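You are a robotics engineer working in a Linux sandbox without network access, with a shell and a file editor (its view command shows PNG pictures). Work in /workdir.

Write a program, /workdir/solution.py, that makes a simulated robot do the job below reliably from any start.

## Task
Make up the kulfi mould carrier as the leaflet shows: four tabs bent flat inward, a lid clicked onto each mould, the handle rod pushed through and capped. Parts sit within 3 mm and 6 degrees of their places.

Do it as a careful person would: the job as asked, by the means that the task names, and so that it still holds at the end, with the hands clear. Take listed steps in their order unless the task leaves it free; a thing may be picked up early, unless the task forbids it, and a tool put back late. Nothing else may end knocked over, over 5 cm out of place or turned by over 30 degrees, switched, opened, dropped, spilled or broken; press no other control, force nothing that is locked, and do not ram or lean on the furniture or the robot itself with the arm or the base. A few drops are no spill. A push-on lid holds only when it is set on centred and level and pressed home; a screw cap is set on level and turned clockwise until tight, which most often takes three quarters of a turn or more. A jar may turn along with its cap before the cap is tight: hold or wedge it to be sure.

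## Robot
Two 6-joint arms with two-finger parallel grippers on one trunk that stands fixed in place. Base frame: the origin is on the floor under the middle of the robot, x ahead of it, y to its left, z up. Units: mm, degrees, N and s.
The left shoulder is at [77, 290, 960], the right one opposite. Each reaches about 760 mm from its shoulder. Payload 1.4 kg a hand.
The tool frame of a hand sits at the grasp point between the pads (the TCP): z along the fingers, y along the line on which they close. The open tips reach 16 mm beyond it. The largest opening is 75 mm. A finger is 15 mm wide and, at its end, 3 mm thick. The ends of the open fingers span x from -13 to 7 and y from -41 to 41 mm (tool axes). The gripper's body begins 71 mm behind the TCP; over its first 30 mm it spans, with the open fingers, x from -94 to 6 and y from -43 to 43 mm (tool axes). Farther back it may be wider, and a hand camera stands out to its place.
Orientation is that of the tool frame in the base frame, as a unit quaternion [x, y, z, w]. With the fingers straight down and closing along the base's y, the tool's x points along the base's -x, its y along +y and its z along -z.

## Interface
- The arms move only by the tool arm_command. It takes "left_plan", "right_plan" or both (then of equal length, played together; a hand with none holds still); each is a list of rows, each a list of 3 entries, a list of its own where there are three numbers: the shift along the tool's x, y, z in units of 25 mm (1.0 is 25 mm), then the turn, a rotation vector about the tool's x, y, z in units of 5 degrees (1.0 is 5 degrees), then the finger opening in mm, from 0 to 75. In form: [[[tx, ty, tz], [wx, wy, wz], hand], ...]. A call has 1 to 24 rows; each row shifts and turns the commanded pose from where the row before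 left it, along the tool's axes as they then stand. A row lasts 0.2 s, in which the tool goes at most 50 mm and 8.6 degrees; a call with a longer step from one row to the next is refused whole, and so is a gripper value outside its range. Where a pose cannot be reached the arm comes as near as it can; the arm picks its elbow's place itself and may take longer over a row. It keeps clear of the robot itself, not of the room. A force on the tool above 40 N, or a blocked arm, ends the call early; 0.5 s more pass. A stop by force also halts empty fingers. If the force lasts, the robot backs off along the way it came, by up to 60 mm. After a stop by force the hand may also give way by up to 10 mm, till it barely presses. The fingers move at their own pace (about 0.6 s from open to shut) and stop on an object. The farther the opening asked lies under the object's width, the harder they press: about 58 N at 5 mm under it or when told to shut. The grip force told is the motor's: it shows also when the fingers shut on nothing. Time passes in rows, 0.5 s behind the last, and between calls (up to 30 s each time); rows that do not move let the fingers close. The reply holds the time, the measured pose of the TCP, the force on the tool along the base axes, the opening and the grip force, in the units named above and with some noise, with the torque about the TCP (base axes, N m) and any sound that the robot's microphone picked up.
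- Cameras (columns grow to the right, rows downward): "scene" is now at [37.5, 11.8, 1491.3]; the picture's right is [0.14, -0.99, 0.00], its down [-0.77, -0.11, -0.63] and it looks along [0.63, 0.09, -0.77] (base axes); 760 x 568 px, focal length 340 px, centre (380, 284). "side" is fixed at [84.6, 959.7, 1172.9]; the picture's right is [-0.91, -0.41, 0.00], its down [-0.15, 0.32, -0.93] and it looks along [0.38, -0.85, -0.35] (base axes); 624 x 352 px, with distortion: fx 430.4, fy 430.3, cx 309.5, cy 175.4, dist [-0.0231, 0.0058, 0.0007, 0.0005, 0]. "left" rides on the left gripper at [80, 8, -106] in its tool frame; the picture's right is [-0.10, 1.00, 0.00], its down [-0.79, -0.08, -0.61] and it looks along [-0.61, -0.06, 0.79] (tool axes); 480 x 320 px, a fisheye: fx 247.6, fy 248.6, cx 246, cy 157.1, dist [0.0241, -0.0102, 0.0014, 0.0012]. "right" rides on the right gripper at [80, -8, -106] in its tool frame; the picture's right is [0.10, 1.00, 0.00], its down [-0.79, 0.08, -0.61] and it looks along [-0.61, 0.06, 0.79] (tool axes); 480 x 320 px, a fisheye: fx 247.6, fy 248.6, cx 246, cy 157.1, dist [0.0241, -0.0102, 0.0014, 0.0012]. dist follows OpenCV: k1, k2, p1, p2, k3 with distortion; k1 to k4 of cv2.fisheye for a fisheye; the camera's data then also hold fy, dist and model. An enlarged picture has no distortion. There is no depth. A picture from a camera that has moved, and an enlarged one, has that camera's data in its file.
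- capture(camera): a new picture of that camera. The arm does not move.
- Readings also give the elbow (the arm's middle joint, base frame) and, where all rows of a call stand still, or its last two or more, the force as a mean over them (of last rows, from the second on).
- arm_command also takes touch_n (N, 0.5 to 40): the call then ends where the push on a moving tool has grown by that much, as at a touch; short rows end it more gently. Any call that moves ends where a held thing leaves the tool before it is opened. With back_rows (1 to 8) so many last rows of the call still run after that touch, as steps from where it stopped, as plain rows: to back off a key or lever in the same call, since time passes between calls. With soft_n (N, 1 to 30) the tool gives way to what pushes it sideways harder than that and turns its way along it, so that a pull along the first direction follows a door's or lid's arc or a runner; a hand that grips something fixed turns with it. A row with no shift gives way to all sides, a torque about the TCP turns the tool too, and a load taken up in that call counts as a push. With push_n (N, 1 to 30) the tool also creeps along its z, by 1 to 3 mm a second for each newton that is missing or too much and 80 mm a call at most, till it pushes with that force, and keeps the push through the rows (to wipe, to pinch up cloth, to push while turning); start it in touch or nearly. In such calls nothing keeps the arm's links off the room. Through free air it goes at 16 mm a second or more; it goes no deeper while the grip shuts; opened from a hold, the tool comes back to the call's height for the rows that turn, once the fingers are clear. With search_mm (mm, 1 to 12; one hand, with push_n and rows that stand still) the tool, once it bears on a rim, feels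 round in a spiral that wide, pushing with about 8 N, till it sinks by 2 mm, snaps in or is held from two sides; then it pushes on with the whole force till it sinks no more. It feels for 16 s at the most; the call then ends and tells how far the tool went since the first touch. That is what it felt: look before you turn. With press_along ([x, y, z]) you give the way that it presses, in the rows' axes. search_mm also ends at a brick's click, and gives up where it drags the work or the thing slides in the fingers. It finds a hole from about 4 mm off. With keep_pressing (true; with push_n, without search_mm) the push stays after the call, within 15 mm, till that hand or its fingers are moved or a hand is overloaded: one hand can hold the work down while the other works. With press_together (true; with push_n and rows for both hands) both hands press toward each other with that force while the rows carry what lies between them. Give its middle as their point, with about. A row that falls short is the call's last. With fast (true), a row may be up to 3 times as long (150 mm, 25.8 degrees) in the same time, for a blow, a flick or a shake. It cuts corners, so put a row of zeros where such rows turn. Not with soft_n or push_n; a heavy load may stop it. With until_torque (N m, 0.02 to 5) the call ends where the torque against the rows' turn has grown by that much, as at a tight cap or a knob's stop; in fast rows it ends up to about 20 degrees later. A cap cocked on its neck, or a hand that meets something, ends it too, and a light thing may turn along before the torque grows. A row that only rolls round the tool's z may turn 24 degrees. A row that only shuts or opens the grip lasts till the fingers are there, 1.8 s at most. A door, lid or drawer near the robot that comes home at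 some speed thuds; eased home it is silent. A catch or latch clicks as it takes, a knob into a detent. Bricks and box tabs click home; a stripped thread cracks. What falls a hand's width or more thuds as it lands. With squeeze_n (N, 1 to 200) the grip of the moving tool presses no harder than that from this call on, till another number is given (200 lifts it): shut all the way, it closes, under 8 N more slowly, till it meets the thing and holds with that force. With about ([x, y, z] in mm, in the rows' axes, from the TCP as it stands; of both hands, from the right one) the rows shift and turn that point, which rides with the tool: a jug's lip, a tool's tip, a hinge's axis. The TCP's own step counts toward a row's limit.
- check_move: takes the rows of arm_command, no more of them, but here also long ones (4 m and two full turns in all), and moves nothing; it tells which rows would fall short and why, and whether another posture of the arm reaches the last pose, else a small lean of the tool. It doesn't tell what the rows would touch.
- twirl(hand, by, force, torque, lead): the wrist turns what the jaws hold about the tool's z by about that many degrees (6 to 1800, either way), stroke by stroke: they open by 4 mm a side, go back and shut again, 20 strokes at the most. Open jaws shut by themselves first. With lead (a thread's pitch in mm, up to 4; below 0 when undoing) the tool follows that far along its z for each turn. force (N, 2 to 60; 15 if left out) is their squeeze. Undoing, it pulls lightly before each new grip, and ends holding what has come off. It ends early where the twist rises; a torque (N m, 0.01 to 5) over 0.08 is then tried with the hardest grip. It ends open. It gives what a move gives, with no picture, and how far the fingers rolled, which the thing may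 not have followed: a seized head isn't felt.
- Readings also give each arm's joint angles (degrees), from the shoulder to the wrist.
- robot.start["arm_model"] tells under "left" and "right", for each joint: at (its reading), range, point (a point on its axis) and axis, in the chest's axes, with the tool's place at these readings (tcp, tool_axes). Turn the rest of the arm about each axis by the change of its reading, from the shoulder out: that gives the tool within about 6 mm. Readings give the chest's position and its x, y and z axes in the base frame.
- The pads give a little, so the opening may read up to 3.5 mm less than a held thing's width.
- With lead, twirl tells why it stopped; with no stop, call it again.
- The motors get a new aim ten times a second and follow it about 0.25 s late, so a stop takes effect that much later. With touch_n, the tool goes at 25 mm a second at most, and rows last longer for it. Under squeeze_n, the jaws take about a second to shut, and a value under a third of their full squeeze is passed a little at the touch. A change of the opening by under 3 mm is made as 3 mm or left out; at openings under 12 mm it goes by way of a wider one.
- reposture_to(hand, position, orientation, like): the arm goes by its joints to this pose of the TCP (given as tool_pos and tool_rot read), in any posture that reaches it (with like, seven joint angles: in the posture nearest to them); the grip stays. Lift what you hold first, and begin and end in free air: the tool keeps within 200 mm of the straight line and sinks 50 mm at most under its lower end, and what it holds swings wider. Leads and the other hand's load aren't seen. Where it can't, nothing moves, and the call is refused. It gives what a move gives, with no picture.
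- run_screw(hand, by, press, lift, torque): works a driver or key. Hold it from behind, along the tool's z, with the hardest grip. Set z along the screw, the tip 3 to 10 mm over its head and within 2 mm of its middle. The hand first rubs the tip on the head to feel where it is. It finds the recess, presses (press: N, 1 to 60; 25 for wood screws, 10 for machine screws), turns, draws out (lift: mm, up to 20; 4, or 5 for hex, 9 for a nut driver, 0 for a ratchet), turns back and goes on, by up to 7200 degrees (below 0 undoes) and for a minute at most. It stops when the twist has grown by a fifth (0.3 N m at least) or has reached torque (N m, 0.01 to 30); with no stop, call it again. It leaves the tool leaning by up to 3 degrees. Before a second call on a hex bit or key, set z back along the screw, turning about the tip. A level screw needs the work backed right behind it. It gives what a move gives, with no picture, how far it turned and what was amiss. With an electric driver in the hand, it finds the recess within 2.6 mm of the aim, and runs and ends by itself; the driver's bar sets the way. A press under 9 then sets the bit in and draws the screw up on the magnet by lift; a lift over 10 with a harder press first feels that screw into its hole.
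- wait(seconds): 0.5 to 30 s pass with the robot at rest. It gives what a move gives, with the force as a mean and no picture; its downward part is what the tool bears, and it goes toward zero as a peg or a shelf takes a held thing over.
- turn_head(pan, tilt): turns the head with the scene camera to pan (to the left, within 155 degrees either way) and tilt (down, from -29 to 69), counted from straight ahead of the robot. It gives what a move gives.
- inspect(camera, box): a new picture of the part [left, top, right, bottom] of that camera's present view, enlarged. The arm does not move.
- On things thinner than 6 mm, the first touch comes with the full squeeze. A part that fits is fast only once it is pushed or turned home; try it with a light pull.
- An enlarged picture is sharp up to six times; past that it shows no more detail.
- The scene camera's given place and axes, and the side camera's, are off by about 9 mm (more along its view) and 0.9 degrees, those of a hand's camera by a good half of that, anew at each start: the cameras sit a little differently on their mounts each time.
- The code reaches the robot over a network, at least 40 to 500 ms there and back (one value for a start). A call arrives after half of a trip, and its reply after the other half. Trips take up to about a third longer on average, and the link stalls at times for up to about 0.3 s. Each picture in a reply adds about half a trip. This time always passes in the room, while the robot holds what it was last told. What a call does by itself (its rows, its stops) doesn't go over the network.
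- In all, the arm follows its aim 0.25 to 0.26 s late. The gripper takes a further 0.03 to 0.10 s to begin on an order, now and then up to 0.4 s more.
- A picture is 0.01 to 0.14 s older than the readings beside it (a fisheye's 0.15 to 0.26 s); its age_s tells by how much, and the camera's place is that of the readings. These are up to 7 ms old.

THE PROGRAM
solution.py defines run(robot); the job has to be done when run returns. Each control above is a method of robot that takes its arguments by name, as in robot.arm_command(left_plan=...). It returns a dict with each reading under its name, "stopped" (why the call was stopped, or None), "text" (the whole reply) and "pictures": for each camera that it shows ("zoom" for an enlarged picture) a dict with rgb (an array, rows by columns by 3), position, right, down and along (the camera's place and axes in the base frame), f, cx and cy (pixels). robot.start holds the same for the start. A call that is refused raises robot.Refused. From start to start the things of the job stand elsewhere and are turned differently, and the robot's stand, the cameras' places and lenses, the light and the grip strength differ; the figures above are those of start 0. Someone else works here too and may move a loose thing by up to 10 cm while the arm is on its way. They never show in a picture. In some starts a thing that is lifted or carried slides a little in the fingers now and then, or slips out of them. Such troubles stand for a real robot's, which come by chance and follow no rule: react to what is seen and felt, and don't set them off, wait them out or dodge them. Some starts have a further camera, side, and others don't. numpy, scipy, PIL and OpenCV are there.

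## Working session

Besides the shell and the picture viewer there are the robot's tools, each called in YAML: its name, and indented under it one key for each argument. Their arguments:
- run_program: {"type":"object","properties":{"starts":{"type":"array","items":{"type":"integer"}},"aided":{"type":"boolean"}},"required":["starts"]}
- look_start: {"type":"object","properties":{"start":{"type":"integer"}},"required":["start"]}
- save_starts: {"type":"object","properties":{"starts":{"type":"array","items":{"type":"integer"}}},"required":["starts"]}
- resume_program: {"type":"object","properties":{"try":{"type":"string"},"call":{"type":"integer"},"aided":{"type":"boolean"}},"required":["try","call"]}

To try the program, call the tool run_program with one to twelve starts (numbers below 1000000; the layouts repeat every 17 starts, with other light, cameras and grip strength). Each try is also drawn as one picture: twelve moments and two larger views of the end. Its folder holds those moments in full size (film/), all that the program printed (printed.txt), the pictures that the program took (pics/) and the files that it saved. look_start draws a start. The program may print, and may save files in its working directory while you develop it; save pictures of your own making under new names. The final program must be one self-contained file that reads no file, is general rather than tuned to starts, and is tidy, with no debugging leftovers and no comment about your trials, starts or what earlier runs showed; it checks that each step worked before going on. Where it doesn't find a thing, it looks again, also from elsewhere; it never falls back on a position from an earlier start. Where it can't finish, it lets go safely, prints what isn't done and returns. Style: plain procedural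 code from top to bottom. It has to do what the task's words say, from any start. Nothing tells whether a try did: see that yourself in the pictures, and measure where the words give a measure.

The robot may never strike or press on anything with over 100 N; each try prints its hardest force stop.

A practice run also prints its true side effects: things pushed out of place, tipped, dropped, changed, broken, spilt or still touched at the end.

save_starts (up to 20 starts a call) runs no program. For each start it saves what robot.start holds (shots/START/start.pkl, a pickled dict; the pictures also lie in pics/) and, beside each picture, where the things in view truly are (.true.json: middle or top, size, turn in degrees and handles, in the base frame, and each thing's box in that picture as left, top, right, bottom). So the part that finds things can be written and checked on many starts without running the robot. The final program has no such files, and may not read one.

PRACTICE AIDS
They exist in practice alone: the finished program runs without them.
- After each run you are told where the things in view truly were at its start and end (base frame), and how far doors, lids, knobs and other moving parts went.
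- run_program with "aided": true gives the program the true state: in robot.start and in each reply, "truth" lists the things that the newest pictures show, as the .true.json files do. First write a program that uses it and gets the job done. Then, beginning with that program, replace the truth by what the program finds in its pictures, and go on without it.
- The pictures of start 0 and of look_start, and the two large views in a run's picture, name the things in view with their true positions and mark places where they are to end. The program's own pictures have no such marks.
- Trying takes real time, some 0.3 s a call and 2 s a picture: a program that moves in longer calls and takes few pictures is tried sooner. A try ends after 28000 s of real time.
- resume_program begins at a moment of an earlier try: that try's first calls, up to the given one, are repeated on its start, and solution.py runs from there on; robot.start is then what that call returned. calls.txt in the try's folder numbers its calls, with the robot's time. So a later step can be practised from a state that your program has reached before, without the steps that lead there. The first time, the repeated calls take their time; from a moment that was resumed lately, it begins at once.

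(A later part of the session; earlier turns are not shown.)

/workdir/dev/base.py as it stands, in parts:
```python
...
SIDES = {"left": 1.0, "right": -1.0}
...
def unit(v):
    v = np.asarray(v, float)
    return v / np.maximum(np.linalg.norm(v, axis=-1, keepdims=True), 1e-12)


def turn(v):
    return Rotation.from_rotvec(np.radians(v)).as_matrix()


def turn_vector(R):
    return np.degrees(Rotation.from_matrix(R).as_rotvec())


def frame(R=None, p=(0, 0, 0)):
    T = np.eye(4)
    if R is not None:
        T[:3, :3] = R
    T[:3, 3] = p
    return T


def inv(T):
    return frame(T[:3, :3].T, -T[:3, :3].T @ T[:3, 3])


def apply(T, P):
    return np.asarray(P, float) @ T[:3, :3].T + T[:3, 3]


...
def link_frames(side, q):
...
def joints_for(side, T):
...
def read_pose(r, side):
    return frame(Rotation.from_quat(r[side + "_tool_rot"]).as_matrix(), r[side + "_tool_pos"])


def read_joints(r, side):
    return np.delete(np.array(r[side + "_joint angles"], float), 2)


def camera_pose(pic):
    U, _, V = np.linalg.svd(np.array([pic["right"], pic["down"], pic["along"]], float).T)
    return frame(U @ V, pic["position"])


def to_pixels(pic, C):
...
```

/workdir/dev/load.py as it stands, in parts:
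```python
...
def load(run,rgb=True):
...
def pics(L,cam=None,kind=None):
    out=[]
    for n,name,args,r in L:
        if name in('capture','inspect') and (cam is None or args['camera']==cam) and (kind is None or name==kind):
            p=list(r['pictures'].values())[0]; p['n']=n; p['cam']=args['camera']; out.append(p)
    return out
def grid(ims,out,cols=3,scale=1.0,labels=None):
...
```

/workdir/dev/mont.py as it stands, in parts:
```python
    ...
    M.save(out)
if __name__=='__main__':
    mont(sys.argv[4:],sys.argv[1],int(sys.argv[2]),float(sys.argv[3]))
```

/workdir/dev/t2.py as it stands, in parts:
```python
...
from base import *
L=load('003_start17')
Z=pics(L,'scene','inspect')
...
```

View /workdir/dev/a.png

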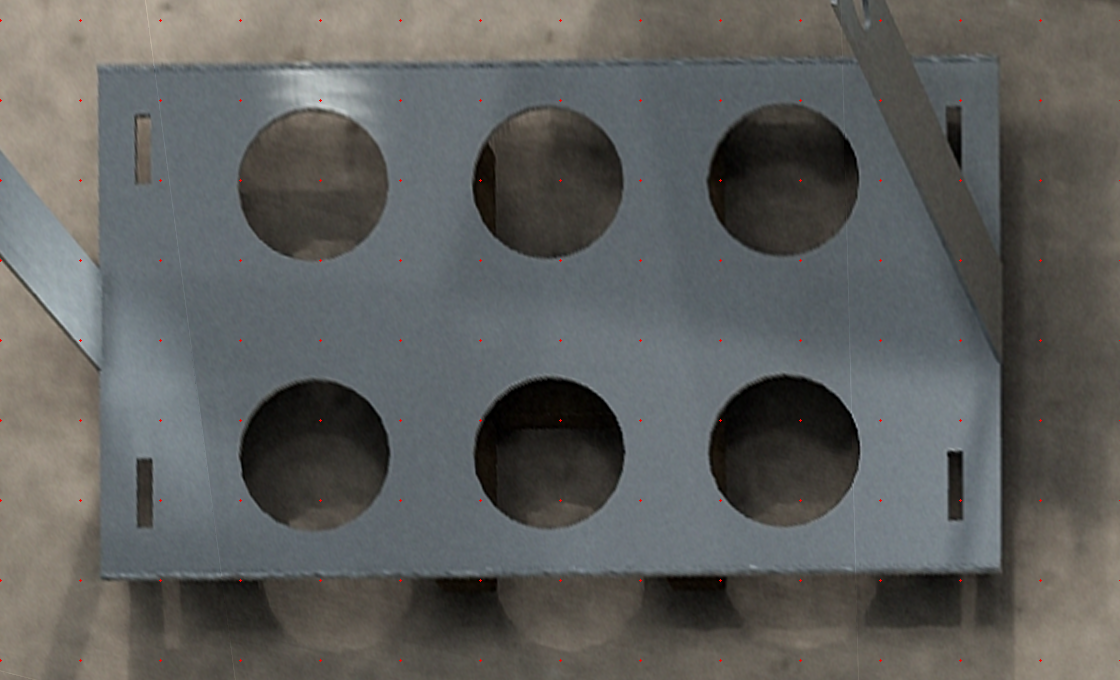

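```bash
cd /workdir; cat > dev/fit0.py <<'E'
from base import *
def stroke(corners, step=3.0, closed=False, trim=1.0):
    corners = np.asarray(corners, float)
    P, D = [], []
    for a, b in zip(corners, np.roll(corners, -1, 0) if closed else corners[1:]):
        n = np.linalg.norm(b - a)
        t = np.linspace(min(trim, n / 2), max(n - trim, n / 2), max(1, int(round(n0(n) / step))))
        P.append(a + np.outer(t, (b - a) / n)); D.append(np.tile((b - a) / n, (len(t), 1)))
    return np.hstack([np.vstack(P), np.vstack(D)])
def n0(n): return n
def seg(a,b,k,trim=0.08):
    a,b=np.array(a,float),np.array(b,float)
    t=np.linspace(trim,1-trim,k) if k>1 else np.array([.5])
    return np.hstack([a+np.outer(t,b-a),np.tile(unit(b-a),(k,1))])
def ring(c,r,k=24,u=(1,0,0),v=(0,1,0)):
    a=np.arange(k)*2*np.pi/k; u=np.array(u,float);v=np.array(v,float)
    return np.hstack([np.array(c)+r*(np.outer(np.cos(a),u)+np.outer(np.sin(a),v)),np.outer(-np.sin(a),u)+np.outer(np.cos(a),v)])
def prep(pic):
    if 'lin' not in pic:
        pic['lin']=cv2.GaussianBlur(np.log(pic['rgb'].astype(np.float32)+25),(0,0),0.7)
    return pic['lin']
def handmask(pic):
    if 'mask' not in pic:
        g=cv2.GaussianBlur(pic['rgb'].max(2),(0,0),1)
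        m=(g<62).astype(np.uint8)
        m=cv2.morphologyEx(m,cv2.MORPH_OPEN,np.ones((3,3),np.uint8))
        n,lab=cv2.connectedComponents(m)
        keep=np.unique(lab[-3,:]);keep=keep[keep>0]
        m=np.isin(lab,keep).astype(np.uint8)
        pic['mask']=cv2.dilate(m,np.ones((9,9),np.uint8))>0
    return pic['mask']
def proj(pic,C,M):
    Ci=inv(C)
    uv=to_pixels(pic,apply(Ci,M[:,:3])); t=to_pixels(pic,apply(Ci,M[:,:3]+0.5*M[:,3:6]))-uv
    t=unit(t)
    return uv,np.stack([-t[:,1],t[:,0]],1)
def response(pic,uv,n,reach):
    img=prep(pic); s=np.arange(-reach-1.5,reach+1.51,0.5); t=np.stack([n[:,1],-n[:,0]],1)
    acc=0
    for k in (-1.5,0,1.5):
        Q=(uv[:,None]+k*t[:,None]+s[None,:,None]*n[:,None]).astype(np.float32)
        acc=acc+cv2.remap(img,Q[...,0],Q[...,1],cv2.INTER_LINEAR,borderMode=cv2.BORDER_REPLICATE)/3
    g=acc[:,2:]-acc[:,:-2]
    m=g.mean(2,keepdims=True)
    return s[1:-1],np.sqrt(m[...,0]**2+6*((g-m)**2).sum(2))
def edges(pic,uv,n,reach):
    s,g=response(pic,uv,n,reach)
    c=g[:,1:-1];peak=(c>=g[:,:-2])&(c>g[:,2:])
    score=np.where(peak,c/(c+0.05)*np.exp(-0.5*(s[1:-1]/(0.7*reach))**2),0)
    k=score.argmax(1)+1;i=np.arange(len(k))
    a,b,d=g[i,k-1],g[i,k],g[i,k+1]
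    off=s[k]+0.25*(a-d)/np.minimum(a-2*b+d,-1e-6)
    h,w=pic['rgb'].shape[:2]
    ok=(uv[:,0]>3)&(uv[:,0]<w-4)&(uv[:,1]>3)&(uv[:,1]<h-4)&(score.max(1)>0)&(b>0.015)
    if pic.get('cam') in SIDES:
        m=handmask(pic); ok&=~m[np.clip(uv[:,1].astype(int),0,h-1),np.clip(uv[:,0].astype(int),0,w-1)]
    return np.where(ok,off,0),ok*b/(b+0.04)
def shift_search(pic,uv,n,R):
    img=prep(pic); gx=cv2.Sobel(img,-1,1,0)/8;gy=cv2.Sobel(img,-1,0,1)/8
    h,w=img.shape[:2]
    if pic.get('cam') in SIDES: m=handmask(pic); gx[m]=0;gy[m]=0
    gx=cv2.GaussianBlur(gx,(0,0),1.0);gy=cv2.GaussianBlur(gy,(0,0),1.0)
    gx=np.pad(gx,((R,R),(R,R),(0,0)));gy=np.pad(gy,((R,R),(R,R),(0,0)))
    S=np.zeros((2*R+1,2*R+1))
    for (u,v),(a,b) in zip(np.round(uv).astype(int),n):
        if 0<=u<w and 0<=v<h:
            g=np.linalg.norm(a*gx[v:v+2*R+1,u:u+2*R+1]+b*gy[v:v+2*R+1,u:u+2*R+1],axis=2)
            S+=g/(g+0.06)
    j,i=np.unravel_index(S.argmax(),S.shape)
    return np.array([i-R,j-R]),S.max()
def delta(x,c=np.zeros(3)):
    R=turn(x[3:6]); return frame(R,x[:3]+c-R@c)
def draw(pic,C,M,col=(255,0,255),up=1,img=None):
    img=cv2.resize(pic['rgb'],None,fx=up,fy=up,interpolation=cv2.INTER_CUBIC) if img is None else img
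    uv,n=proj(pic,C,M)
    for u,v in (uv+0.5)*up-0.5:
        if 0<=u<img.shape[1]-1 and 0<=v<img.shape[0]-1: img[int(round(v)),int(round(u))]=col
    return img
E
cat > dev/ba.py <<'E'
import sys; sys.path.insert(0,'/workdir/dev')
from load import *
from fit0 import *
from scipy.optimize import least_squares
D0=dict(pl=112,pw=62,hx=58,hy=33,hr=18.6,sx=100.5,sy=41,sw=2,sl=8.5,ew=12,eh=96,ez=85,er=5,ex=111.5,
        al=100.5,aw=60.5,ah=38,sh=15,ty=41,tw=7,th=53,tc=3)
def plate(d):
    M=[]
    for s in (-1,1):
        M+=[seg((-d['pl'],s*d['pw'],0),(d['pl'],s*d['pw'],0),30,0.02)]
        for t in (-1,1):
            M+=[seg((s*d['pl'],t*15,0),(s*d['pl'],t*d['pw'],0),8)]
            for e in (-1,1):
                M+=[seg((s*d['sx']+e*d['sw'],t*d['sy']-d['sl'],0),(s*d['sx']+e*d['sw'],t*d['sy']+d['sl'],0),4,0.2)]
                M+=[seg((s*d['sx']-d['sw'],t*d['sy']+e*d['sl'],0),(s*d['sx']+d['sw'],t*d['sy']+e*d['sl'],0),1)]
            M+=[seg((s*d['ex'],t*d['ew'],0),(s*d['ex'],t*d['ew'],d['eh']),14)]
        M+=[seg((s*d['ex'],-d['ew'],d['eh']),(s*d['ex'],d['ew'],d['eh']),5,0.15)]
        M+=[ring((s*d['ex'],0,d['ez']),d['er'],12,(0,1,0),(0,0,1))]
        for i in (-1,0,1): M+=[ring((i*d['hx'],s*d['hy'],0),d['hr'])]
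    return np.vstack(M)
def pan(d):
    M=[]
    for s in (-1,1):
        M+=[seg((-d['al'],s*d['aw'],d['sh']),(d['al'],s*d['aw'],d['sh']),30,0.02)]
        x=s*d['al']
        M+=[seg((x,-33,d['ah']),(x,33,d['ah']),10)]
        for t in (-1,1):
            M+=[seg((x,t*49,d['ah']),(x,t*d['aw'],d['ah']),3,0.2),seg((x,t*d['aw'],d['sh']),(x,t*d['aw'],d['ah']),5,0.15)]
            y=t*d['ty']
            for e in (-1,1):
                M+=[seg((x,y+e*d['tw'],d['ah']),(x,y+e*d['tw'],d['th']-d['tc']),3,0.2),seg((x,y+e*d['tw'],d['th']-d['tc']),(x,y+e*(d['tw']-d['tc']),d['th']),1)]
            M+=[seg((x,y-d['tw']+d['tc'],d['th']),(x,y+d['tw']-d['tc'],d['th']),2,0.3)]
    return np.vstack(M)
def world(d,TP,TA):
    a,b=plate(d),pan(d)
    f=lambda T,M:np.hstack([apply(T,M[:,:3]),M[:,3:]@T[:3,:3].T])
    return np.vstack([f(TP,a),f(TA,b)])
def solve_view(pic,C,M,c,search=25,reaches=(8,5,3,2,2)):
    uv,n=proj(pic,C,M)
    if search:
        d,_=shift_search(pic,uv,n,search); tgt=uv+d
        h,w=pic['rgb'].shape[:2]; ok=(uv[:,0]>0)&(uv[:,0]<w)&(uv[:,1]>0)&(uv[:,1]<h)
        x=least_squares(lambda x:np.r_[((proj(pic,C@delta(x),M)[0]-tgt)[ok]).ravel()/8,x/[3,3,3,3,3,3]*3],np.zeros(6)).x
        C=C@delta(x)
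    for reach in reaches:
        for it in range(2):
            uv,n=proj(pic,C,M);off,w=edges(pic,uv,n,reach)
            f=lambda x:np.r_[w*(((proj(pic,C@delta(x),M)[0]-uv)*n).sum(1)-off),x/5]
            C=C@delta(least_squares(f,np.zeros(6),loss='cauchy',f_scale=reach/4,max_nfev=6).x)
    uv,n=proj(pic,C,M);off,w=edges(pic,uv,n,2)
    return C,((abs(off)<0.7)&(w>0)).sum(),(w>0).sum()
if __name__=='__main__':
    TP=frame(turn([0,0,-80]),[533,449,777]);TA=frame(turn([0,0,-85]),[515,152,760])
    M=world(D0,TP,TA)
    V=[]
    for run in ('003_start17','003_start0'):
        L=load(run)
        Z=pics(L,'scene','inspect')
        for p in [Z[i] for i in (5,6,7)]+[pics(L,'left','capture')[i] for i in (0,1,10,12,13)]+pics(L,'left','inspect')[:1]:
            C,a,b=solve_view(p,camera_pose(p),M,None,search=45 if 'model' not in p else 30); V.append([p,C]); print(p['n'],a,b)
    L=load('003_start0')
    import json
    for k in (13,14):
        p={a:(np.array(b) if isinstance(b,list) else b) for a,b in json.load(open(f'/workdir/runs/002_start0/pics/0{k}_zoom.json')).items()}
        p['rgb']=np.array(Image.open(f'/workdir/runs/002_start0/pics/0{k}_zoom.png').convert('RGB'));p['n']=k
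        C,a,b=solve_view(p,camera_pose(p),M,None,search=45); V.append([p,C]); print(p['n'],a,b)
    keys=[k for k in D0 if k not in('pl',)]
    d=dict(D0)
    for reach in (4,3,2.5,2,2):
        M=world(d,TP,TA);obs=[]
        for p,C in V:
            uv,n=proj(p,C,M);off,w=edges(p,uv,n,reach);obs.append((uv,n,off,w))
        def unpack(x):
            dd=dict(d);dd.update({k:d[k]+x[i] for i,k in enumerate(keys)})
            return dd,TP@delta(np.r_[x[len(keys):len(keys)+2],0,0,0,x[len(keys)+2]])
        def f(x):
            dd,T=unpack(x);M=world(dd,T,TA);o=len(keys)+3
            return np.concatenate([w*(((proj(p,C@delta(x[o+6*i:o+6*i+6]),M)[0]-uv)*n).sum(1)-off) for i,((p,C),(uv,n,off,w)) in enumerate(zip(V,obs))]+[x/5])
        x=least_squares(f,np.zeros(len(keys)+3+6*len(V)),loss='cauchy',f_scale=0.5,max_nfev=8).x
        d,TP=unpack(x);o=len(keys)+3
        for i,v in enumerate(V): v[1]=v[1]@delta(x[o+6*i:o+6*i+6])
        print({k:round(float(v),2) for k,v in d.items()})
    print(TP[:3,3],turn_vector(TP[:3,:3]))
    M=world(d,TP,TA)
    pickle.dump((d,TP,TA),open('/workdir/dev/dims.pkl','wb'))
    grid([draw(p,C,M) for p,C in [V[i] for i in (1,2,-2,-1)]],'/workdir/dev/a.png',2)
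E
time python3 dev/ba.py
```

```text
9 187 291
10 217 323
11 151 212
16 328 407
18 268 320
36 333 405
40 275 331
42 303 375
91 41 57
9 161 243
10 198 328
11 145 226
16 306 369
18 244 294
36 307 395
40 242 315
42 282 349
91 31 51
13 320 425
14 116 165
{'pl': 112.0, 'pw': 63.2, 'hx': 58.42, 'hy': 33.29, 'hr': 18.46, 'sx': 100.81, 'sy': 42.27, 'sw': 1.86, 'sl': 8.31, 'ew': 12.63, 'eh': 96.22, 'ez': 84.32, 'er': 4.43, 'ex': 111.73, 'al': 100.51, 'aw': 60.73, 'ah': 45.17, 'sh': 16.09, 'ty': 41.49, 'tw': 7.45, 'th': 53.18, 'tc': 2.07}
{'pl': 112.0, 'pw': 63.26, 'hx': 58.44, 'hy': 33.31, 'hr': 18.47, 'sx': 100.81, 'sy': 42.32, 'sw': 1.87, 'sl': 8.32, 'ew': 12.69, 'eh': 96.08, 'ez': 84.27, 'er': 4.48, 'ex': 111.75, 'al': 100.18, 'aw': 60.72, 'ah': 49.35, 'sh': 16.33, 'ty': 41.86, 'tw': 7.42, 'th': 52.8, 'tc': 1.33}
{'pl': 112.0, 'pw': 63.23, 'hx': 58.43, 'hy': 33.3, 'hr': 18.47, 'sx': 100.8, 'sy': 42.3, 'sw': 1.87, 'sl': 8.32, 'ew': 12.7, 'eh': 95.79, 'ez': 84.28, 'er': 4.47, 'ex': 111.71, 'al': 100.15, 'aw': 60.75, 'ah': 49.99, 'sh': 15.78, 'ty': 42.13, 'tw': 7.29, 'th': 52.53, 'tc': 1.28}
{'pl': 112.0, 'pw': 63.25, 'hx': 58.45, 'hy': 33.3, 'hr': 18.47, 'sx': 100.81, 'sy': 42.31, 'sw': 1.87, 'sl': 8.31, 'ew': 12.73, 'eh': 95.67, 'ez': 84.32, 'er': 4.44, 'ex': 111.73, 'al': 100.39, 'aw': 60.84, 'ah': 50.05, 'sh': 15.24, 'ty': 42.19, 'tw': 7.24, 'th': 52.33, 'tc': 0.94}
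{'pl': 112.0, 'pw': 63.24, 'hx': 58.45, 'hy': 33.3, 'hr': 18.47, 'sx': 100.81, 'sy': 42.3, 'sw': 1.86, 'sl': 8.3, 'ew': 12.73, 'eh': 95.75, 'ez': 84.34, 'er': 4.41, 'ex': 111.7, 'al': 100.41, 'aw': 60.85, 'ah': 50.06, 'sh': 15.18, 'ty': 42.17, 'tw': 7.27, 'th': 52.29, 'tc': 0.86}
[530.85 451.38 777.  ] [  0.     0.   -79.28]
real	0m30.174s
user	0m37.294s
sys	0m0.479s
```

View /workdir/dev/a.png

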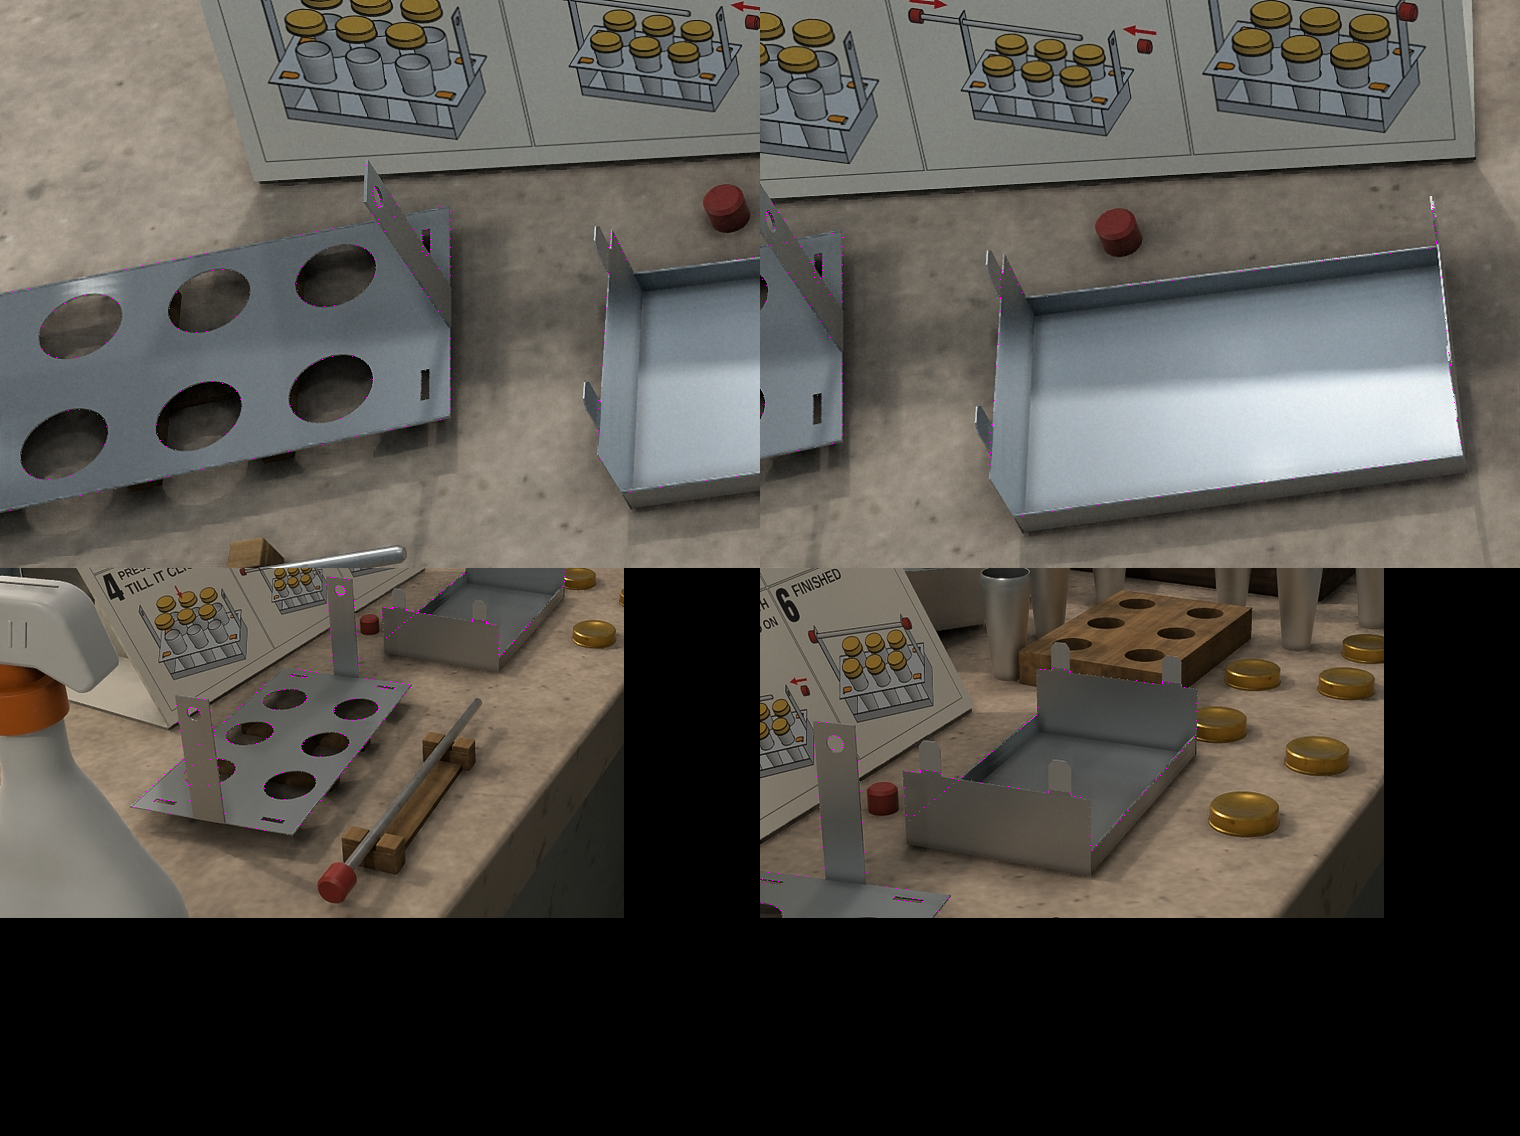

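```bash
cd /workdir; cat >> dev/fit0.py <<'E'
def hidden(P,eye,quads):
    out=np.zeros(len(P),bool)
    for o,a,b in quads:
        n=unit(np.cross(a,b)); den=(eye-P)@n; t=((o-P)@n)/np.where(abs(den)<1e-9,1e-9,den)
        X=P+t[:,None]*(eye-P)-o; u=X@a/(a@a); v=X@b/(b@b)
        out|=(t>0)&(t<1)&(abs((o-P)@n)>1.2)&(u>-0.01)&(u<1.01)&(v>-0.01)&(v<1.01)
    return out
E
python3 - <<'E'
s=open('/workdir/dev/ba.py').read()
s=s.replace("D0=dict(pl=112,pw=62,hx=58,hy=33,hr=18.6,sx=100.5,sy=41,sw=2,sl=8.5,ew=12,eh=96,ez=85,er=5,ex=111.5,\n        al=100.5,aw=60.5,ah=38,sh=15,ty=41,tw=7,th=53,tc=3)",
"D0=dict(pl=112,pw=63,hx=58.4,hy=33.3,hr=18.5,sx=100.8,sy=42.3,sw=1.9,sl=8.3,ew=12.7,eh=96,ez=84.3,er=4.5,ex=111.7,\n        al=100.5,aw=60.8,ah=53,sh=18,ty=42.2,tw=7,th=69,tc=3)")
s=s.replace("        x=s*d['al']\n","        x=s*d['al']\n        M+=[seg((-d['al'],s*d['aw'],0.3),(d['al'],s*d['aw'],0.3),15,0.02),seg((x,-d['aw'],0.3),(x,d['aw'],0.3),10)]\n")
s=s.replace("def solve_view(pic,C,M,c,search=25,reaches=(8,5,3,2,2)):\n","""def vis(M,C,d,TP,TA):
    Q=[]
    A=lambda T,o,a,b:(apply(T,o),T[:3,:3]@np.array(a,float),T[:3,:3]@np.array(b,float))
    for s in(-1,1):
        Q+=[A(TA,(s*d['al'],-d['aw'],0),(0,2*d['aw'],0),(0,0,d['ah'])),A(TA,(-d['al'],s*d['aw'],0),(2*d['al'],0,0),(0,0,d['sh'])),A(TP,(s*112,-13,0),(0,26,0),(0,0,96))]
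    return ~hidden(M[:,:3],C[:3,3],Q)
def solve_view(pic,C,M,c,search=25,reaches=(8,5,3,2,2)):
""")
s=s.replace("solve_view(p,camera_pose(p),M,None","solve_view(p,camera_pose(p),M[vis(M,camera_pose(p),D0,TP,TA)],None")
s=s.replace("off,w=edges(p,uv,n,reach);obs.append","off,w=edges(p,uv,n,reach);w=w*vis(M,C,d,TP,TA);obs.append")
s=s.replace("return dd,TP@delta(np.r_[x[len(keys):len(keys)+2],0,0,0,x[len(keys)+2]])","return dd,TP@delta(np.r_[x[len(keys):len(keys)+3],0,0,x[len(keys)+3]])").replace("len(keys)+3\n","len(keys)+4\n").replace("len(keys)+3+6","len(keys)+4+6")
s=s.replace("grid([draw(p,C,M) for p,C in [V[i] for i in (1,2,-2,-1)]],'/workdir/dev/a.png',2)","grid([draw(p,C,M[vis(M,C,d,TP,TA)],up=2)[:700,:1000] for p,C in [V[i] for i in (-1,)]],'/workdir/dev/a.png',1)")
open('/workdir/dev/ba.py','w').write(s)
E
python3 dev/ba.py | tail -3
```

```text
{'pl': 112.0, 'pw': 63.26, 'hx': 58.46, 'hy': 33.31, 'hr': 18.48, 'sx': 100.81, 'sy': 42.31, 'sw': 1.86, 'sl': 8.32, 'ew': 12.75, 'eh': 95.68, 'ez': 84.37, 'er': 4.42, 'ex': 111.74, 'al': 100.61, 'aw': 60.86, 'ah': 50.53, 'sh': 15.55, 'ty': 42.2, 'tw': 7.27, 'th': 72.85, 'tc': 4.04}
{'pl': 112.0, 'pw': 63.24, 'hx': 58.46, 'hy': 33.3, 'hr': 18.47, 'sx': 100.81, 'sy': 42.3, 'sw': 1.86, 'sl': 8.32, 'ew': 12.75, 'eh': 95.74, 'ez': 84.38, 'er': 4.4, 'ex': 111.73, 'al': 100.53, 'aw': 60.84, 'ah': 50.19, 'sh': 15.18, 'ty': 42.21, 'tw': 7.29, 'th': 72.57, 'tc': 4.1}
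[530.93 451.51 777.12] [  0.     0.   -79.31]
```

View /workdir/dev/a.png

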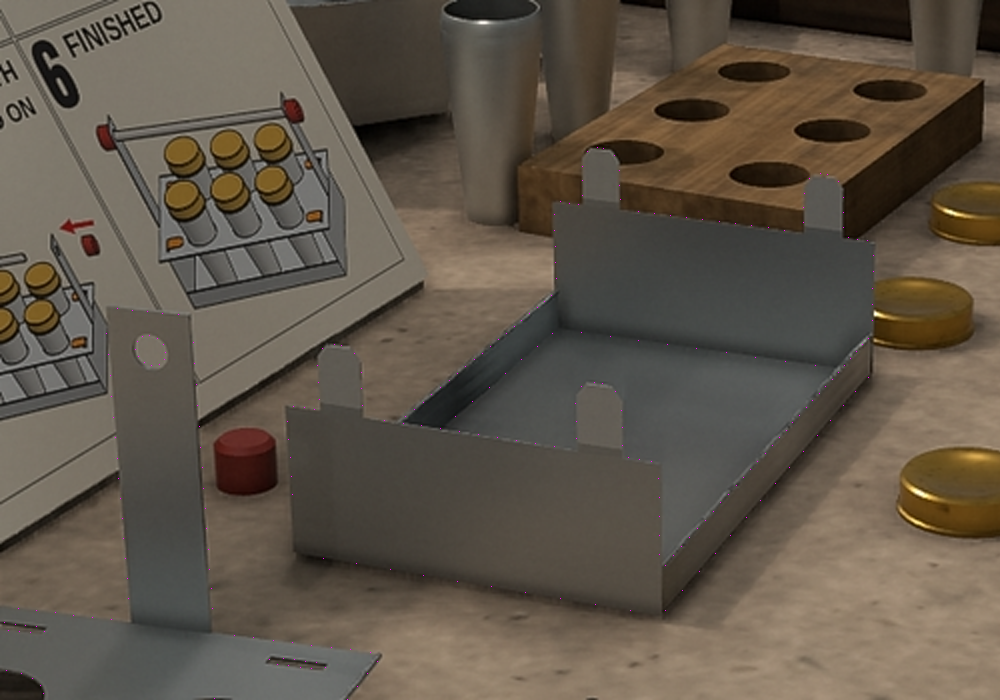

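```bash
cd /workdir
cat > dev/t3.py <<'E'
import sys; sys.path.insert(0,'/workdir/dev')
from ba import *
d,TP,TA=pickle.load(open('/workdir/dev/dims.pkl','rb'))
d={k:v*0.992 for k,v in d.items()}
TA=frame(turn([0,0,-85.4]),[515,152,760]); TP=frame(turn([0,0,-79.7]),[533,449,777])
out={}
for run in ('003_start17','003_start0','003_start8'):
    if run.endswith('8'): TA=frame(turn([0,0,92]),[533,205,760]); TP=frame(turn([0,0,-91]),[537,450,777])
    L=load(run); print(run)
    V=[]
    for p in pics(L,'left','capture')[:23]:
        r=[x[3] for x in L if x[0]<p['n'] and 'left_tool_pos' in x[3]][-1]
        C0=camera_pose(p); M=world(d,TP,TA); M=M[vis(M,C0,d,TP,TA)]
        C,a,b=solve_view(p,C0,M,None,search=30)
        V.append([p,C,r,a,b])
    # refine plate pose relative to pan
    for reach in (2,2):
        M=world(d,TP,TA);obs=[]
        G=[v for v in V if v[3]>0.7*v[4] and v[4]>100][:8]
        for p,C,*_ in G:
            uv,n=proj(p,C,M);off,w=edges(p,uv,n,reach);obs.append((uv,n,off,w*vis(M,C,d,TP,TA)))
        def f(x):
            M=world(d,TP@delta(np.r_[x[:2],0,0,0,x[2]]),TA)
            return np.concatenate([w*(((proj(g[0],g[1]@delta(x[3+6*i:9+6*i]),M)[0]-uv)*n).sum(1)-off) for i,(g,(uv,n,off,w)) in enumerate(zip(G,obs))]+[x/5])
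        x=least_squares(f,np.zeros(3+6*len(G)),loss='cauchy',f_scale=0.5,max_nfev=8).x
        TP=TP@delta(np.r_[x[:2],0,0,0,x[2]])
        for i,g in enumerate(G): g[1]=g[1]@delta(x[3+6*i:9+6*i])
    out[run]=[]
    for p,C,r,a,b in V:
        M=world(d,TP,TA); M=M[vis(M,C,d,TP,TA)]
        C,a,b=solve_view(p,C,M,None,search=0,reaches=(3,2,2))
        Tr=read_pose(r,'left'); mount=inv(Tr)@camera_pose(p); T=C@inv(mount); q=read_joints(r,'left')
        qt=joints_for('left',T)
        if a>0.7*b and b>70:
            print(p['n'],a,b,'q',np.round(q),'dp',T[:3,3]-Tr[:3,3],'dr',turn_vector(T[:3,:3]@Tr[:3,:3].T),'dq',qt-joints_for('left',Tr) if qt is not None else None)
            out[run].append((p['n'],q,Tr,camera_pose(p),C,b))
pickle.dump(out,open('/workdir/dev/armerr.pkl','wb'))
E
python3 dev/t3.py
```

```text
003_start17
16 438 459 q [ 0. 30. 78. 72. 90.  0.] dp [-5.36  0.27  4.31] dr [ 0.05 -1.25  3.08] dq [-0.35 -2.62  2.76 -1.38  0.07  2.73]
18 348 364 q [18. 44. 62. 74. 90. 18.] dp [-5.03  0.97  3.31] dr [-0.06 -1.23  2.88] dq [-0.06 -3.11  4.35 -2.43  0.35  2.82]
20 213 246 q [19. 36. 76. 48. 90. -1.] dp [-8.21  3.99  2.86] dr [-1.27 -0.92  2.76] dq [-0.4  -3.49  5.13 -2.92 -0.04  2.53]
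26 116 121 q [36. 47. 61. 72. 90. -4.] dp [-5.88  3.73  1.55] dr [-0.18 -1.39  3.05] dq [ 0.03 -3.42  5.43 -3.21  0.73  3.07]
28 76 83 q [ 41.  42.  71.  68.  90. -58.] dp [-1.44  6.72  0.91] dr [-1.15 -1.79  3.11] dq [-0.58 -3.1   4.88 -3.88  0.33  2.53]
30 330 382 q [32. 43. 69. 69. 90. 51.] dp [-5.88 -1.11  1.38] dr [ 0.1  -1.14  2.66] dq [ 0.63 -2.59  3.9  -2.21  0.7   3.29]
32 88 95 q [36. 47. 61. 72. 90. -3.] dp [-5.02  4.02  1.12] dr [-0.15 -1.45  3.16] dq [-0.05 -3.33  5.38 -3.29  0.77  3.1 ]
34 424 450 q [-0. 31. 77. 73. 90. -0.] dp [-5.28 -1.41  4.49] dr [ 0.07 -1.2   2.8 ] dq [-0.07 -2.57  2.67 -1.29  0.09  2.72]
36 405 428 q [-19.  48.  47.  75.  90.   1.] dp [-5.4  -1.79  4.71] dr [-0.29 -1.3   2.78] dq [-0.33 -3.65  5.36 -2.85 -0.23  2.53]
38 148 155 q [-16.  40.  60.  51.  92.   3.] dp [-8.49 -1.67  1.23] dr [-1.15 -1.18  2.54] dq [-0.37 -3.36  5.51 -2.87 -0.17  2.61]
40 330 349 q [-14.  49.  46.  85.  90. -83.] dp [-2.72  7.52  5.05] dr [-0.73 -1.29  3.07] dq [-1.37 -0.88  0.22 -0.44 -1.02  1.7 ]
42 395 417 q [-22.  38.  66.  77.  90.  -3.] dp [-5.33 -0.83  4.69] dr [ 0.1  -1.29  2.74] dq [-0.6  -2.8   3.28 -1.71 -0.39  2.14]
44 230 246 q [-24.  48.  48.  84.  90.  85.] dp [ 2.96 -1.94  5.75] dr [-0.14 -0.42  3.  ] dq [ 0.25 -0.39 -0.58  0.63 -0.3   3.25]
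46 417 460 q [-0. 30. 77. 73. 90.  0.] dp [-4.64  0.47  4.62] dr [ 0.09 -1.32  3.11] dq [-0.38 -2.54  2.57 -1.34  0.09  2.73]
48 346 357 q [18. 44. 62. 74. 90. 18.] dp [-5.43  0.22  3.77] dr [-0.04 -1.15  2.88] dq [ 0.05 -3.06  4.19 -2.24  0.35  2.92]
57 335 355 q [18. 46. 59. 75. 90. 18.] dp [-5.58 -1.07  3.58] dr [-0.01 -1.11  2.8 ] dq [ 0.22 -3.04  4.26 -2.28  0.36  3.01]
63 347 358 q [18. 45. 61. 75. 90. 18.] dp [-5.09  0.17  3.39] dr [ 0.04 -1.04  2.87] dq [ 0.04 -2.85  3.95 -2.08  0.35  2.91]
69 341 362 q [17. 44. 62. 74. 90. 18.] dp [-5.75 -1.08  3.56] dr [ 0.02 -1.08  2.75] dq [ 0.22 -2.94  4.04 -2.13  0.34  2.97]
75 341 363 q [18. 44. 61. 74. 90. 18.] dp [-5.13  0.79  3.59] dr [-0.02 -1.13  2.97] dq [-0.04 -3.03  4.19 -2.25  0.34  2.92]
81 351 366 q [18. 44. 60. 75. 90. 18.] dp [-5.05  0.44  3.63] dr [-0.01 -1.12  2.96] dq [-0.01 -2.99  4.1  -2.19  0.34  2.95]
87 346 364 q [18. 44. 61. 75. 90. 18.] dp [-5.51  0.05  3.73] dr [-0.01 -1.1   2.89] dq [ 0.07 -3.04  4.18 -2.19  0.35  2.96]
003_start0
16 386 418 q [-0. 29. 79. 71. 90. -0.] dp [ 2.94 -0.85  1.58] dr [ 0.01 -1.16  3.53] dq [-0.24 -0.52  0.23 -0.86  0.04  3.29]
18 317 334 q [18. 44. 62. 74. 90. 18.] dp [ 3.48 -0.9   0.95] dr [-0.1  -1.02  3.33] dq [-0.24 -0.45  0.4  -0.95  0.25  3.09]
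20 179 210 q [19. 36. 75. 49. 90. -1.] dp [-0.9   0.44  2.6 ] dr [-1.49 -0.99  3.1 ] dq [-0.32 -1.75  2.47 -2.15 -0.06  2.98]
26 81 87 q [37. 47. 61. 72. 90. -3.] dp [ 0.43 -1.85 -0.89] dr [-0.12 -1.17  3.62] dq [ 0.05 -0.77  1.4  -1.62  0.66  3.66]
28 74 82 q [ 41.  42.  71.  68.  90. -58.] dp [-3.93  2.22  0.18] dr [-0.96 -1.19  3.05] dq [-0.02 -2.23  3.59 -2.88  0.08  3.04]
30 229 298 q [32. 43. 69. 68. 90. 52.] dp [ 2.78 -0.76  0.1 ] dr [-0.06 -0.93  3.1 ] dq [-0.12 -0.68  1.   -1.13  0.44  2.98]
32 87 92 q [36. 47. 60. 72. 90. -3.] dp [ 0.66 -1.36 -0.38] dr [-0.32 -1.09  3.46] dq [-0.09 -0.89  1.49 -1.65  0.43  3.37]
34 388 417 q [-0. 30. 79. 72. 90. -0.] dp [ 2.93 -2.3   1.17] dr [-0.04 -1.18  3.32] dq [-0.04 -0.53  0.35 -0.99 -0.02  3.28]
36 396 421 q [-19.  47.  49.  73.  90.   1.] dp [ 3.08 -0.55  3.03] dr [-0.52 -1.26  3.23] dq [-0.22 -0.48  0.17 -0.7  -0.31  3.13]
40 326 346 q [-14.  49.  46.  85.  90. -83.] dp [-0.92  0.47  2.06] dr [-0.63 -1.3   3.55] dq [-0.45 -0.97  1.09 -1.26 -0.9   3.1 ]
42 381 402 q [-22.  38.  65.  77.  90.  -3.] dp [ 3.55 -0.09  2.01] dr [ 0.   -1.29  3.27] dq [-0.32 -0.48  0.13 -0.85 -0.48  2.95]
44 217 237 q [-24.  48.  47.  84.  90.  85.] dp [2.92 6.73 2.79] dr [-0.15 -0.67  3.51] dq [-0.75  0.31 -1.12  0.25 -0.39  2.76]
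46 389 429 q [-0. 30. 78. 72. 90.  0.] dp [ 3.33 -0.71  1.45] dr [-0.01 -1.16  3.53] dq [-0.28 -0.43  0.14 -0.86  0.    3.25]
48 319 342 q [18. 43. 63. 73. 90. 18.] dp [ 2.98 -1.28  0.78] dr [-0.2  -1.04  3.3 ] dq [-0.2  -0.61  0.7  -1.15  0.17  3.1 ]
57 318 337 q [18. 45. 60. 75. 90. 18.] dp [ 2.87 -1.98  0.91] dr [-0.14 -1.04  3.23] dq [-0.08 -0.56  0.61 -1.08  0.23  3.15]
63 320 335 q [18. 45. 62. 74. 90. 18.] dp [ 3.05 -1.4   0.8 ] dr [-0.12 -0.95  3.27] dq [-0.18 -0.44  0.42 -0.92  0.19  3.09]
69 327 348 q [17. 44. 62. 74. 90. 18.] dp [ 2.69 -1.83  0.72] dr [-0.19 -1.1   3.15] dq [-0.11 -0.69  0.84 -1.26  0.16  3.04]
75 324 337 q [18. 44. 62. 74. 90. 18.] dp [ 2.44 -0.19  0.21] dr [-0.13 -0.85  3.39] dq [-0.31 -0.61  0.86 -1.11  0.17  3.07]
81 329 346 q [18. 44. 61. 75. 90. 18.] dp [ 3.39 -0.69  0.72] dr [-0.18 -1.1   3.34] dq [-0.28 -0.63  0.73 -1.22  0.18  3.06]
87 325 341 q [18. 44. 62. 74. 90. 18.] dp [ 3.16 -1.12  0.83] dr [-0.11 -1.02  3.34] dq [-0.2  -0.52  0.53 -1.02  0.24  3.13]
003_start8
16 389 441 q [ 0. 30. 78. 72. 90.  0.] dp [-0.42 -1.95 -0.31] dr [ 0.93 -0.45 -3.07] dq [ 0.99 -0.59  0.91 -0.79  0.92 -2.08]
18 333 358 q [18. 44. 62. 74. 90. 18.] dp [ 0.46 -1.62 -0.64] dr [ 1.24 -0.39 -3.19] dq [ 0.94  0.47 -0.71  0.24  1.29 -2.26]
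20 176 187 q [19. 36. 75. 49. 90. -1.] dp [-1.94 -1.44 -2.08] dr [ 2.14 -1.06 -2.66] dq [ 1.07 -0.58  1.5  -1.23  1.7  -2.29]
22 78 86 q [18. 23. 97. 20. 89. -2.] dp [-3.22 -2.53 -1.5 ] dr [ 3.09 -0.95 -2.51] dq [ 1.26 -0.33  0.79 -0.36  1.7  -3.02]
26 112 126 q [37. 47. 60. 72. 90. -3.] dp [ 1.13 -2.22 -1.46] dr [ 1.83 -1.   -2.23] dq [ 1.07  1.03 -1.39  0.65  2.06 -1.16]
30 278 339 q [32. 43. 69. 68. 90. 52.] dp [-0.84 -1.17 -1.47] dr [ 1.33 -0.62 -3.56] dq [ 0.95  0.71 -1.05  0.49  1.47 -2.6 ]
32 115 127 q [36. 47. 61. 72. 90. -3.] dp [ 0.94 -0.51 -1.91] dr [ 1.85 -1.25 -2.26] dq [ 0.99  0.43 -0.26 -0.08  2.23 -1.28]
34 289 398 q [ 0. 30. 78. 72. 90. -0.] dp [ 5.3  -4.46  1.53] dr [ 0.66  0.35 -2.36] dq [ 1.15  1.62 -2.77  1.5   0.67 -1.21]
36 453 486 q [-19.  48.  46.  76.  90.   1.] dp [-1.06 -4.75  0.51] dr [ 0.85  0.2  -3.25] dq [ 0.91 -1.12  1.89 -0.86  0.45 -2.46]
38 176 187 q [-17.  40.  59.  51.  92.   3.] dp [-2.71 -5.04 -1.59] dr [ 2.    0.57 -2.16] dq [ 1.02 -1.3   2.59 -1.37  1.25 -2.02]
40 402 428 q [-14.  49.  47.  85.  90. -83.] dp [ 0.44 -2.38  0.36] dr [-0.11 -0.4  -2.9 ] dq [ 0.26 -1.46  2.5  -1.39 -0.19 -2.64]
42 395 426 q [-22.  38.  66.  77.  90.  -2.] dp [-0.4  -3.5   0.24] dr [ 0.39  0.07 -3.22] dq [ 0.89 -0.62  0.95 -0.43  0.4  -2.33]
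44 216 220 q [-24.  48.  48.  84.  90.  86.] dp [-0.45 -3.86 -0.44] dr [ 0.28  0.09 -3.07] dq [ 0.55  0.05 -0.04 -0.05  0.3  -2.52]
46 388 444 q [-0. 30. 78. 72. 90.  0.] dp [-0.1  -2.84  0.34] dr [ 0.86 -0.39 -3.07] dq [ 1.09 -0.45  0.54 -0.49  0.86 -1.99]
48 338 359 q [18. 44. 62. 74. 90. 18.] dp [ 0.4  -1.84 -0.92] dr [ 1.2  -0.39 -3.15] dq [ 0.95  0.48 -0.68  0.19  1.25 -2.21]
57 328 356 q [18. 45. 60. 75. 90. 18.] dp [-0.05 -3.15 -0.85] dr [ 1.2  -0.38 -3.31] dq [ 1.13  0.52 -0.77  0.26  1.24 -2.2 ]
63 322 345 q [18. 45. 62. 74. 90. 18.] dp [-0.33 -2.5  -1.04] dr [ 1.14 -0.38 -3.28] dq [ 1.05  0.35 -0.43  0.07  1.21 -2.22]
69 327 343 q [17. 44. 63. 74. 90. 18.] dp [-0.53 -3.53 -1.13] dr [ 1.19 -0.29 -3.36] dq [ 1.2   0.49 -0.64  0.23  1.23 -2.15]
75 327 353 q [18. 44. 62. 74. 90. 18.] dp [ 0.4  -1.66 -1.05] dr [ 1.21 -0.38 -3.12] dq [ 0.93  0.47 -0.64  0.17  1.26 -2.2 ]
81 334 361 q [18. 44. 61. 75. 90. 18.] dp [ 0.51 -1.88 -1.01] dr [ 1.23 -0.36 -3.12] dq [ 0.95  0.57 -0.8   0.27  1.27 -2.17]
87 330 351 q [18. 44. 62. 74. 90. 18.] dp [-0.09 -1.   -0.9 ] dr [ 1.22 -0.26 -3.13] dq [ 0.86  0.44 -0.59  0.28  1.24 -2.27]
```

```bash
cd /workdir; cat > dev/t4.py <<'E'
import sys; sys.path.insert(0,'/workdir/dev')
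from load import *
from base import *
from fit0 import delta
from scipy.optimize import least_squares
out=pickle.load(open('/workdir/dev/armerr.pkl','rb'))
AX=[(0,0,-1),(0,1,0),(0,1,0),(0,1,0),(-1,0,0),(0,0,-1)]
def grav(q):
    F=link_frames('left',q)
    ms=[(1,(0,0,132),1.5),(2,(-50,0,120),1.0),(3,(0,0,50),0.45),(4,(0,0,20),0.4),(5,(0,0,70),0.8)]
    t=np.zeros(6)
    for j in range(6):
        a=F[j][:3,:3]@np.array(AX[j],float)
        for k,c,m in ms:
            if k>=j: t[j]+=a@np.cross((apply(F[k],c)-F[j][:3,3])/1000,[0,0,-9.81*m])
    return t
for run,V in out.items():
  V=[v for v in V if v[5]>140 and not(run.endswith('8') and v[0]==34)]
  Q=[joints_for('left',v[2]) for v in V]; G=[grav(q) for q in Q]
  for use in (0,1):
    def f(x,raw=False):
        R=[]
        for v,q,g in zip(V,Q,G):
            mount=inv(v[2])@v[3]
            C=link_frames('left',q+x[:6]+use*x[12:18]*g)[-1]@mount@delta(x[6:12])
            tip=inv(mount)[:3,3]
            R.append(np.r_[apply(C,tip)-apply(v[4],tip),turn_vector(C[:3,:3]@v[4][:3,:3].T)])
        R=np.array(R)
        if raw: return R
        return np.r_[(R/[.7,.7,.4,.12,.12,.12]).ravel(),x[:6]/2,x[6:9]/4,x[9:12]/0.5,x[12:18]/[1,.2,.2,1,1,1]]
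    x=least_squares(f,np.zeros(18)).x
    R=f(x,True)
    print(run,use,'off',x[:6],'mount',x[6:12],'comp',x[12:18]*use,'rms',R.std(0),'max',abs(R).max(0))
E
python3 dev/t4.py
```

```text
003_start17 0 off [-0.29 -0.56  1.74 -1.78 -0.32  2.48] mount [-0.14 -1.18 -9.83 -0.58  0.4   0.14] comp [0. 0. 0. 0. 0. 0.] rms [0.61 0.75 1.02 0.2  0.15 0.12] max [1.33 1.51 3.02 0.53 0.38 0.24]
003_start17 1 off [-0.29 -1.51  2.17 -1.53 -0.34  2.49] mount [-0.13 -2.17 -8.18 -0.54  0.42  0.16] comp [ 0.    0.07 -0.11  0.47  0.47  0.  ] rms [0.6  0.77 0.96 0.2  0.13 0.12] max [1.44 1.48 2.97 0.49 0.34 0.24]
003_start0 0 off [-0.39 -0.45  1.86 -2.12 -0.4   2.82] mount [-1.26  4.15 -4.06 -0.44  0.39  0.14] comp [0. 0. 0. 0. 0. 0.] rms [0.62 0.66 0.75 0.18 0.12 0.13] max [1.21 1.28 1.49 0.39 0.37 0.23]
003_start0 1 off [-0.39 -1.07  2.43 -2.28 -0.39  2.82] mount [-1.31  4.52 -4.15 -0.4   0.38  0.13] comp [ 0.    0.05 -0.07 -0.06  0.14  0.  ] rms [0.63 0.65 0.71 0.18 0.12 0.13] max [1.15 1.14 1.46 0.4  0.35 0.23]
003_start8 0 off [ 0.47  0.15  0.94 -0.92  0.49 -2.48] mount [-2.99  2.49 -3.29 -0.32  0.28  0.51] comp [0. 0. 0. 0. 0. 0.] rms [1.16 0.97 0.59 0.3  0.23 0.16] max [1.95 2.09 1.24 0.58 0.86 0.37]
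003_start8 1 off [ 0.48 -0.15 -0.2  -0.54  0.47 -2.48] mount [-2.93  1.3  -1.36 -0.31  0.3   0.53] comp [-0.    0.01  0.16  0.19  0.79  0.  ] rms [1.04 0.96 0.56 0.3  0.23 0.16] max [1.76 2.03 1.23 0.6  0.82 0.37]
```

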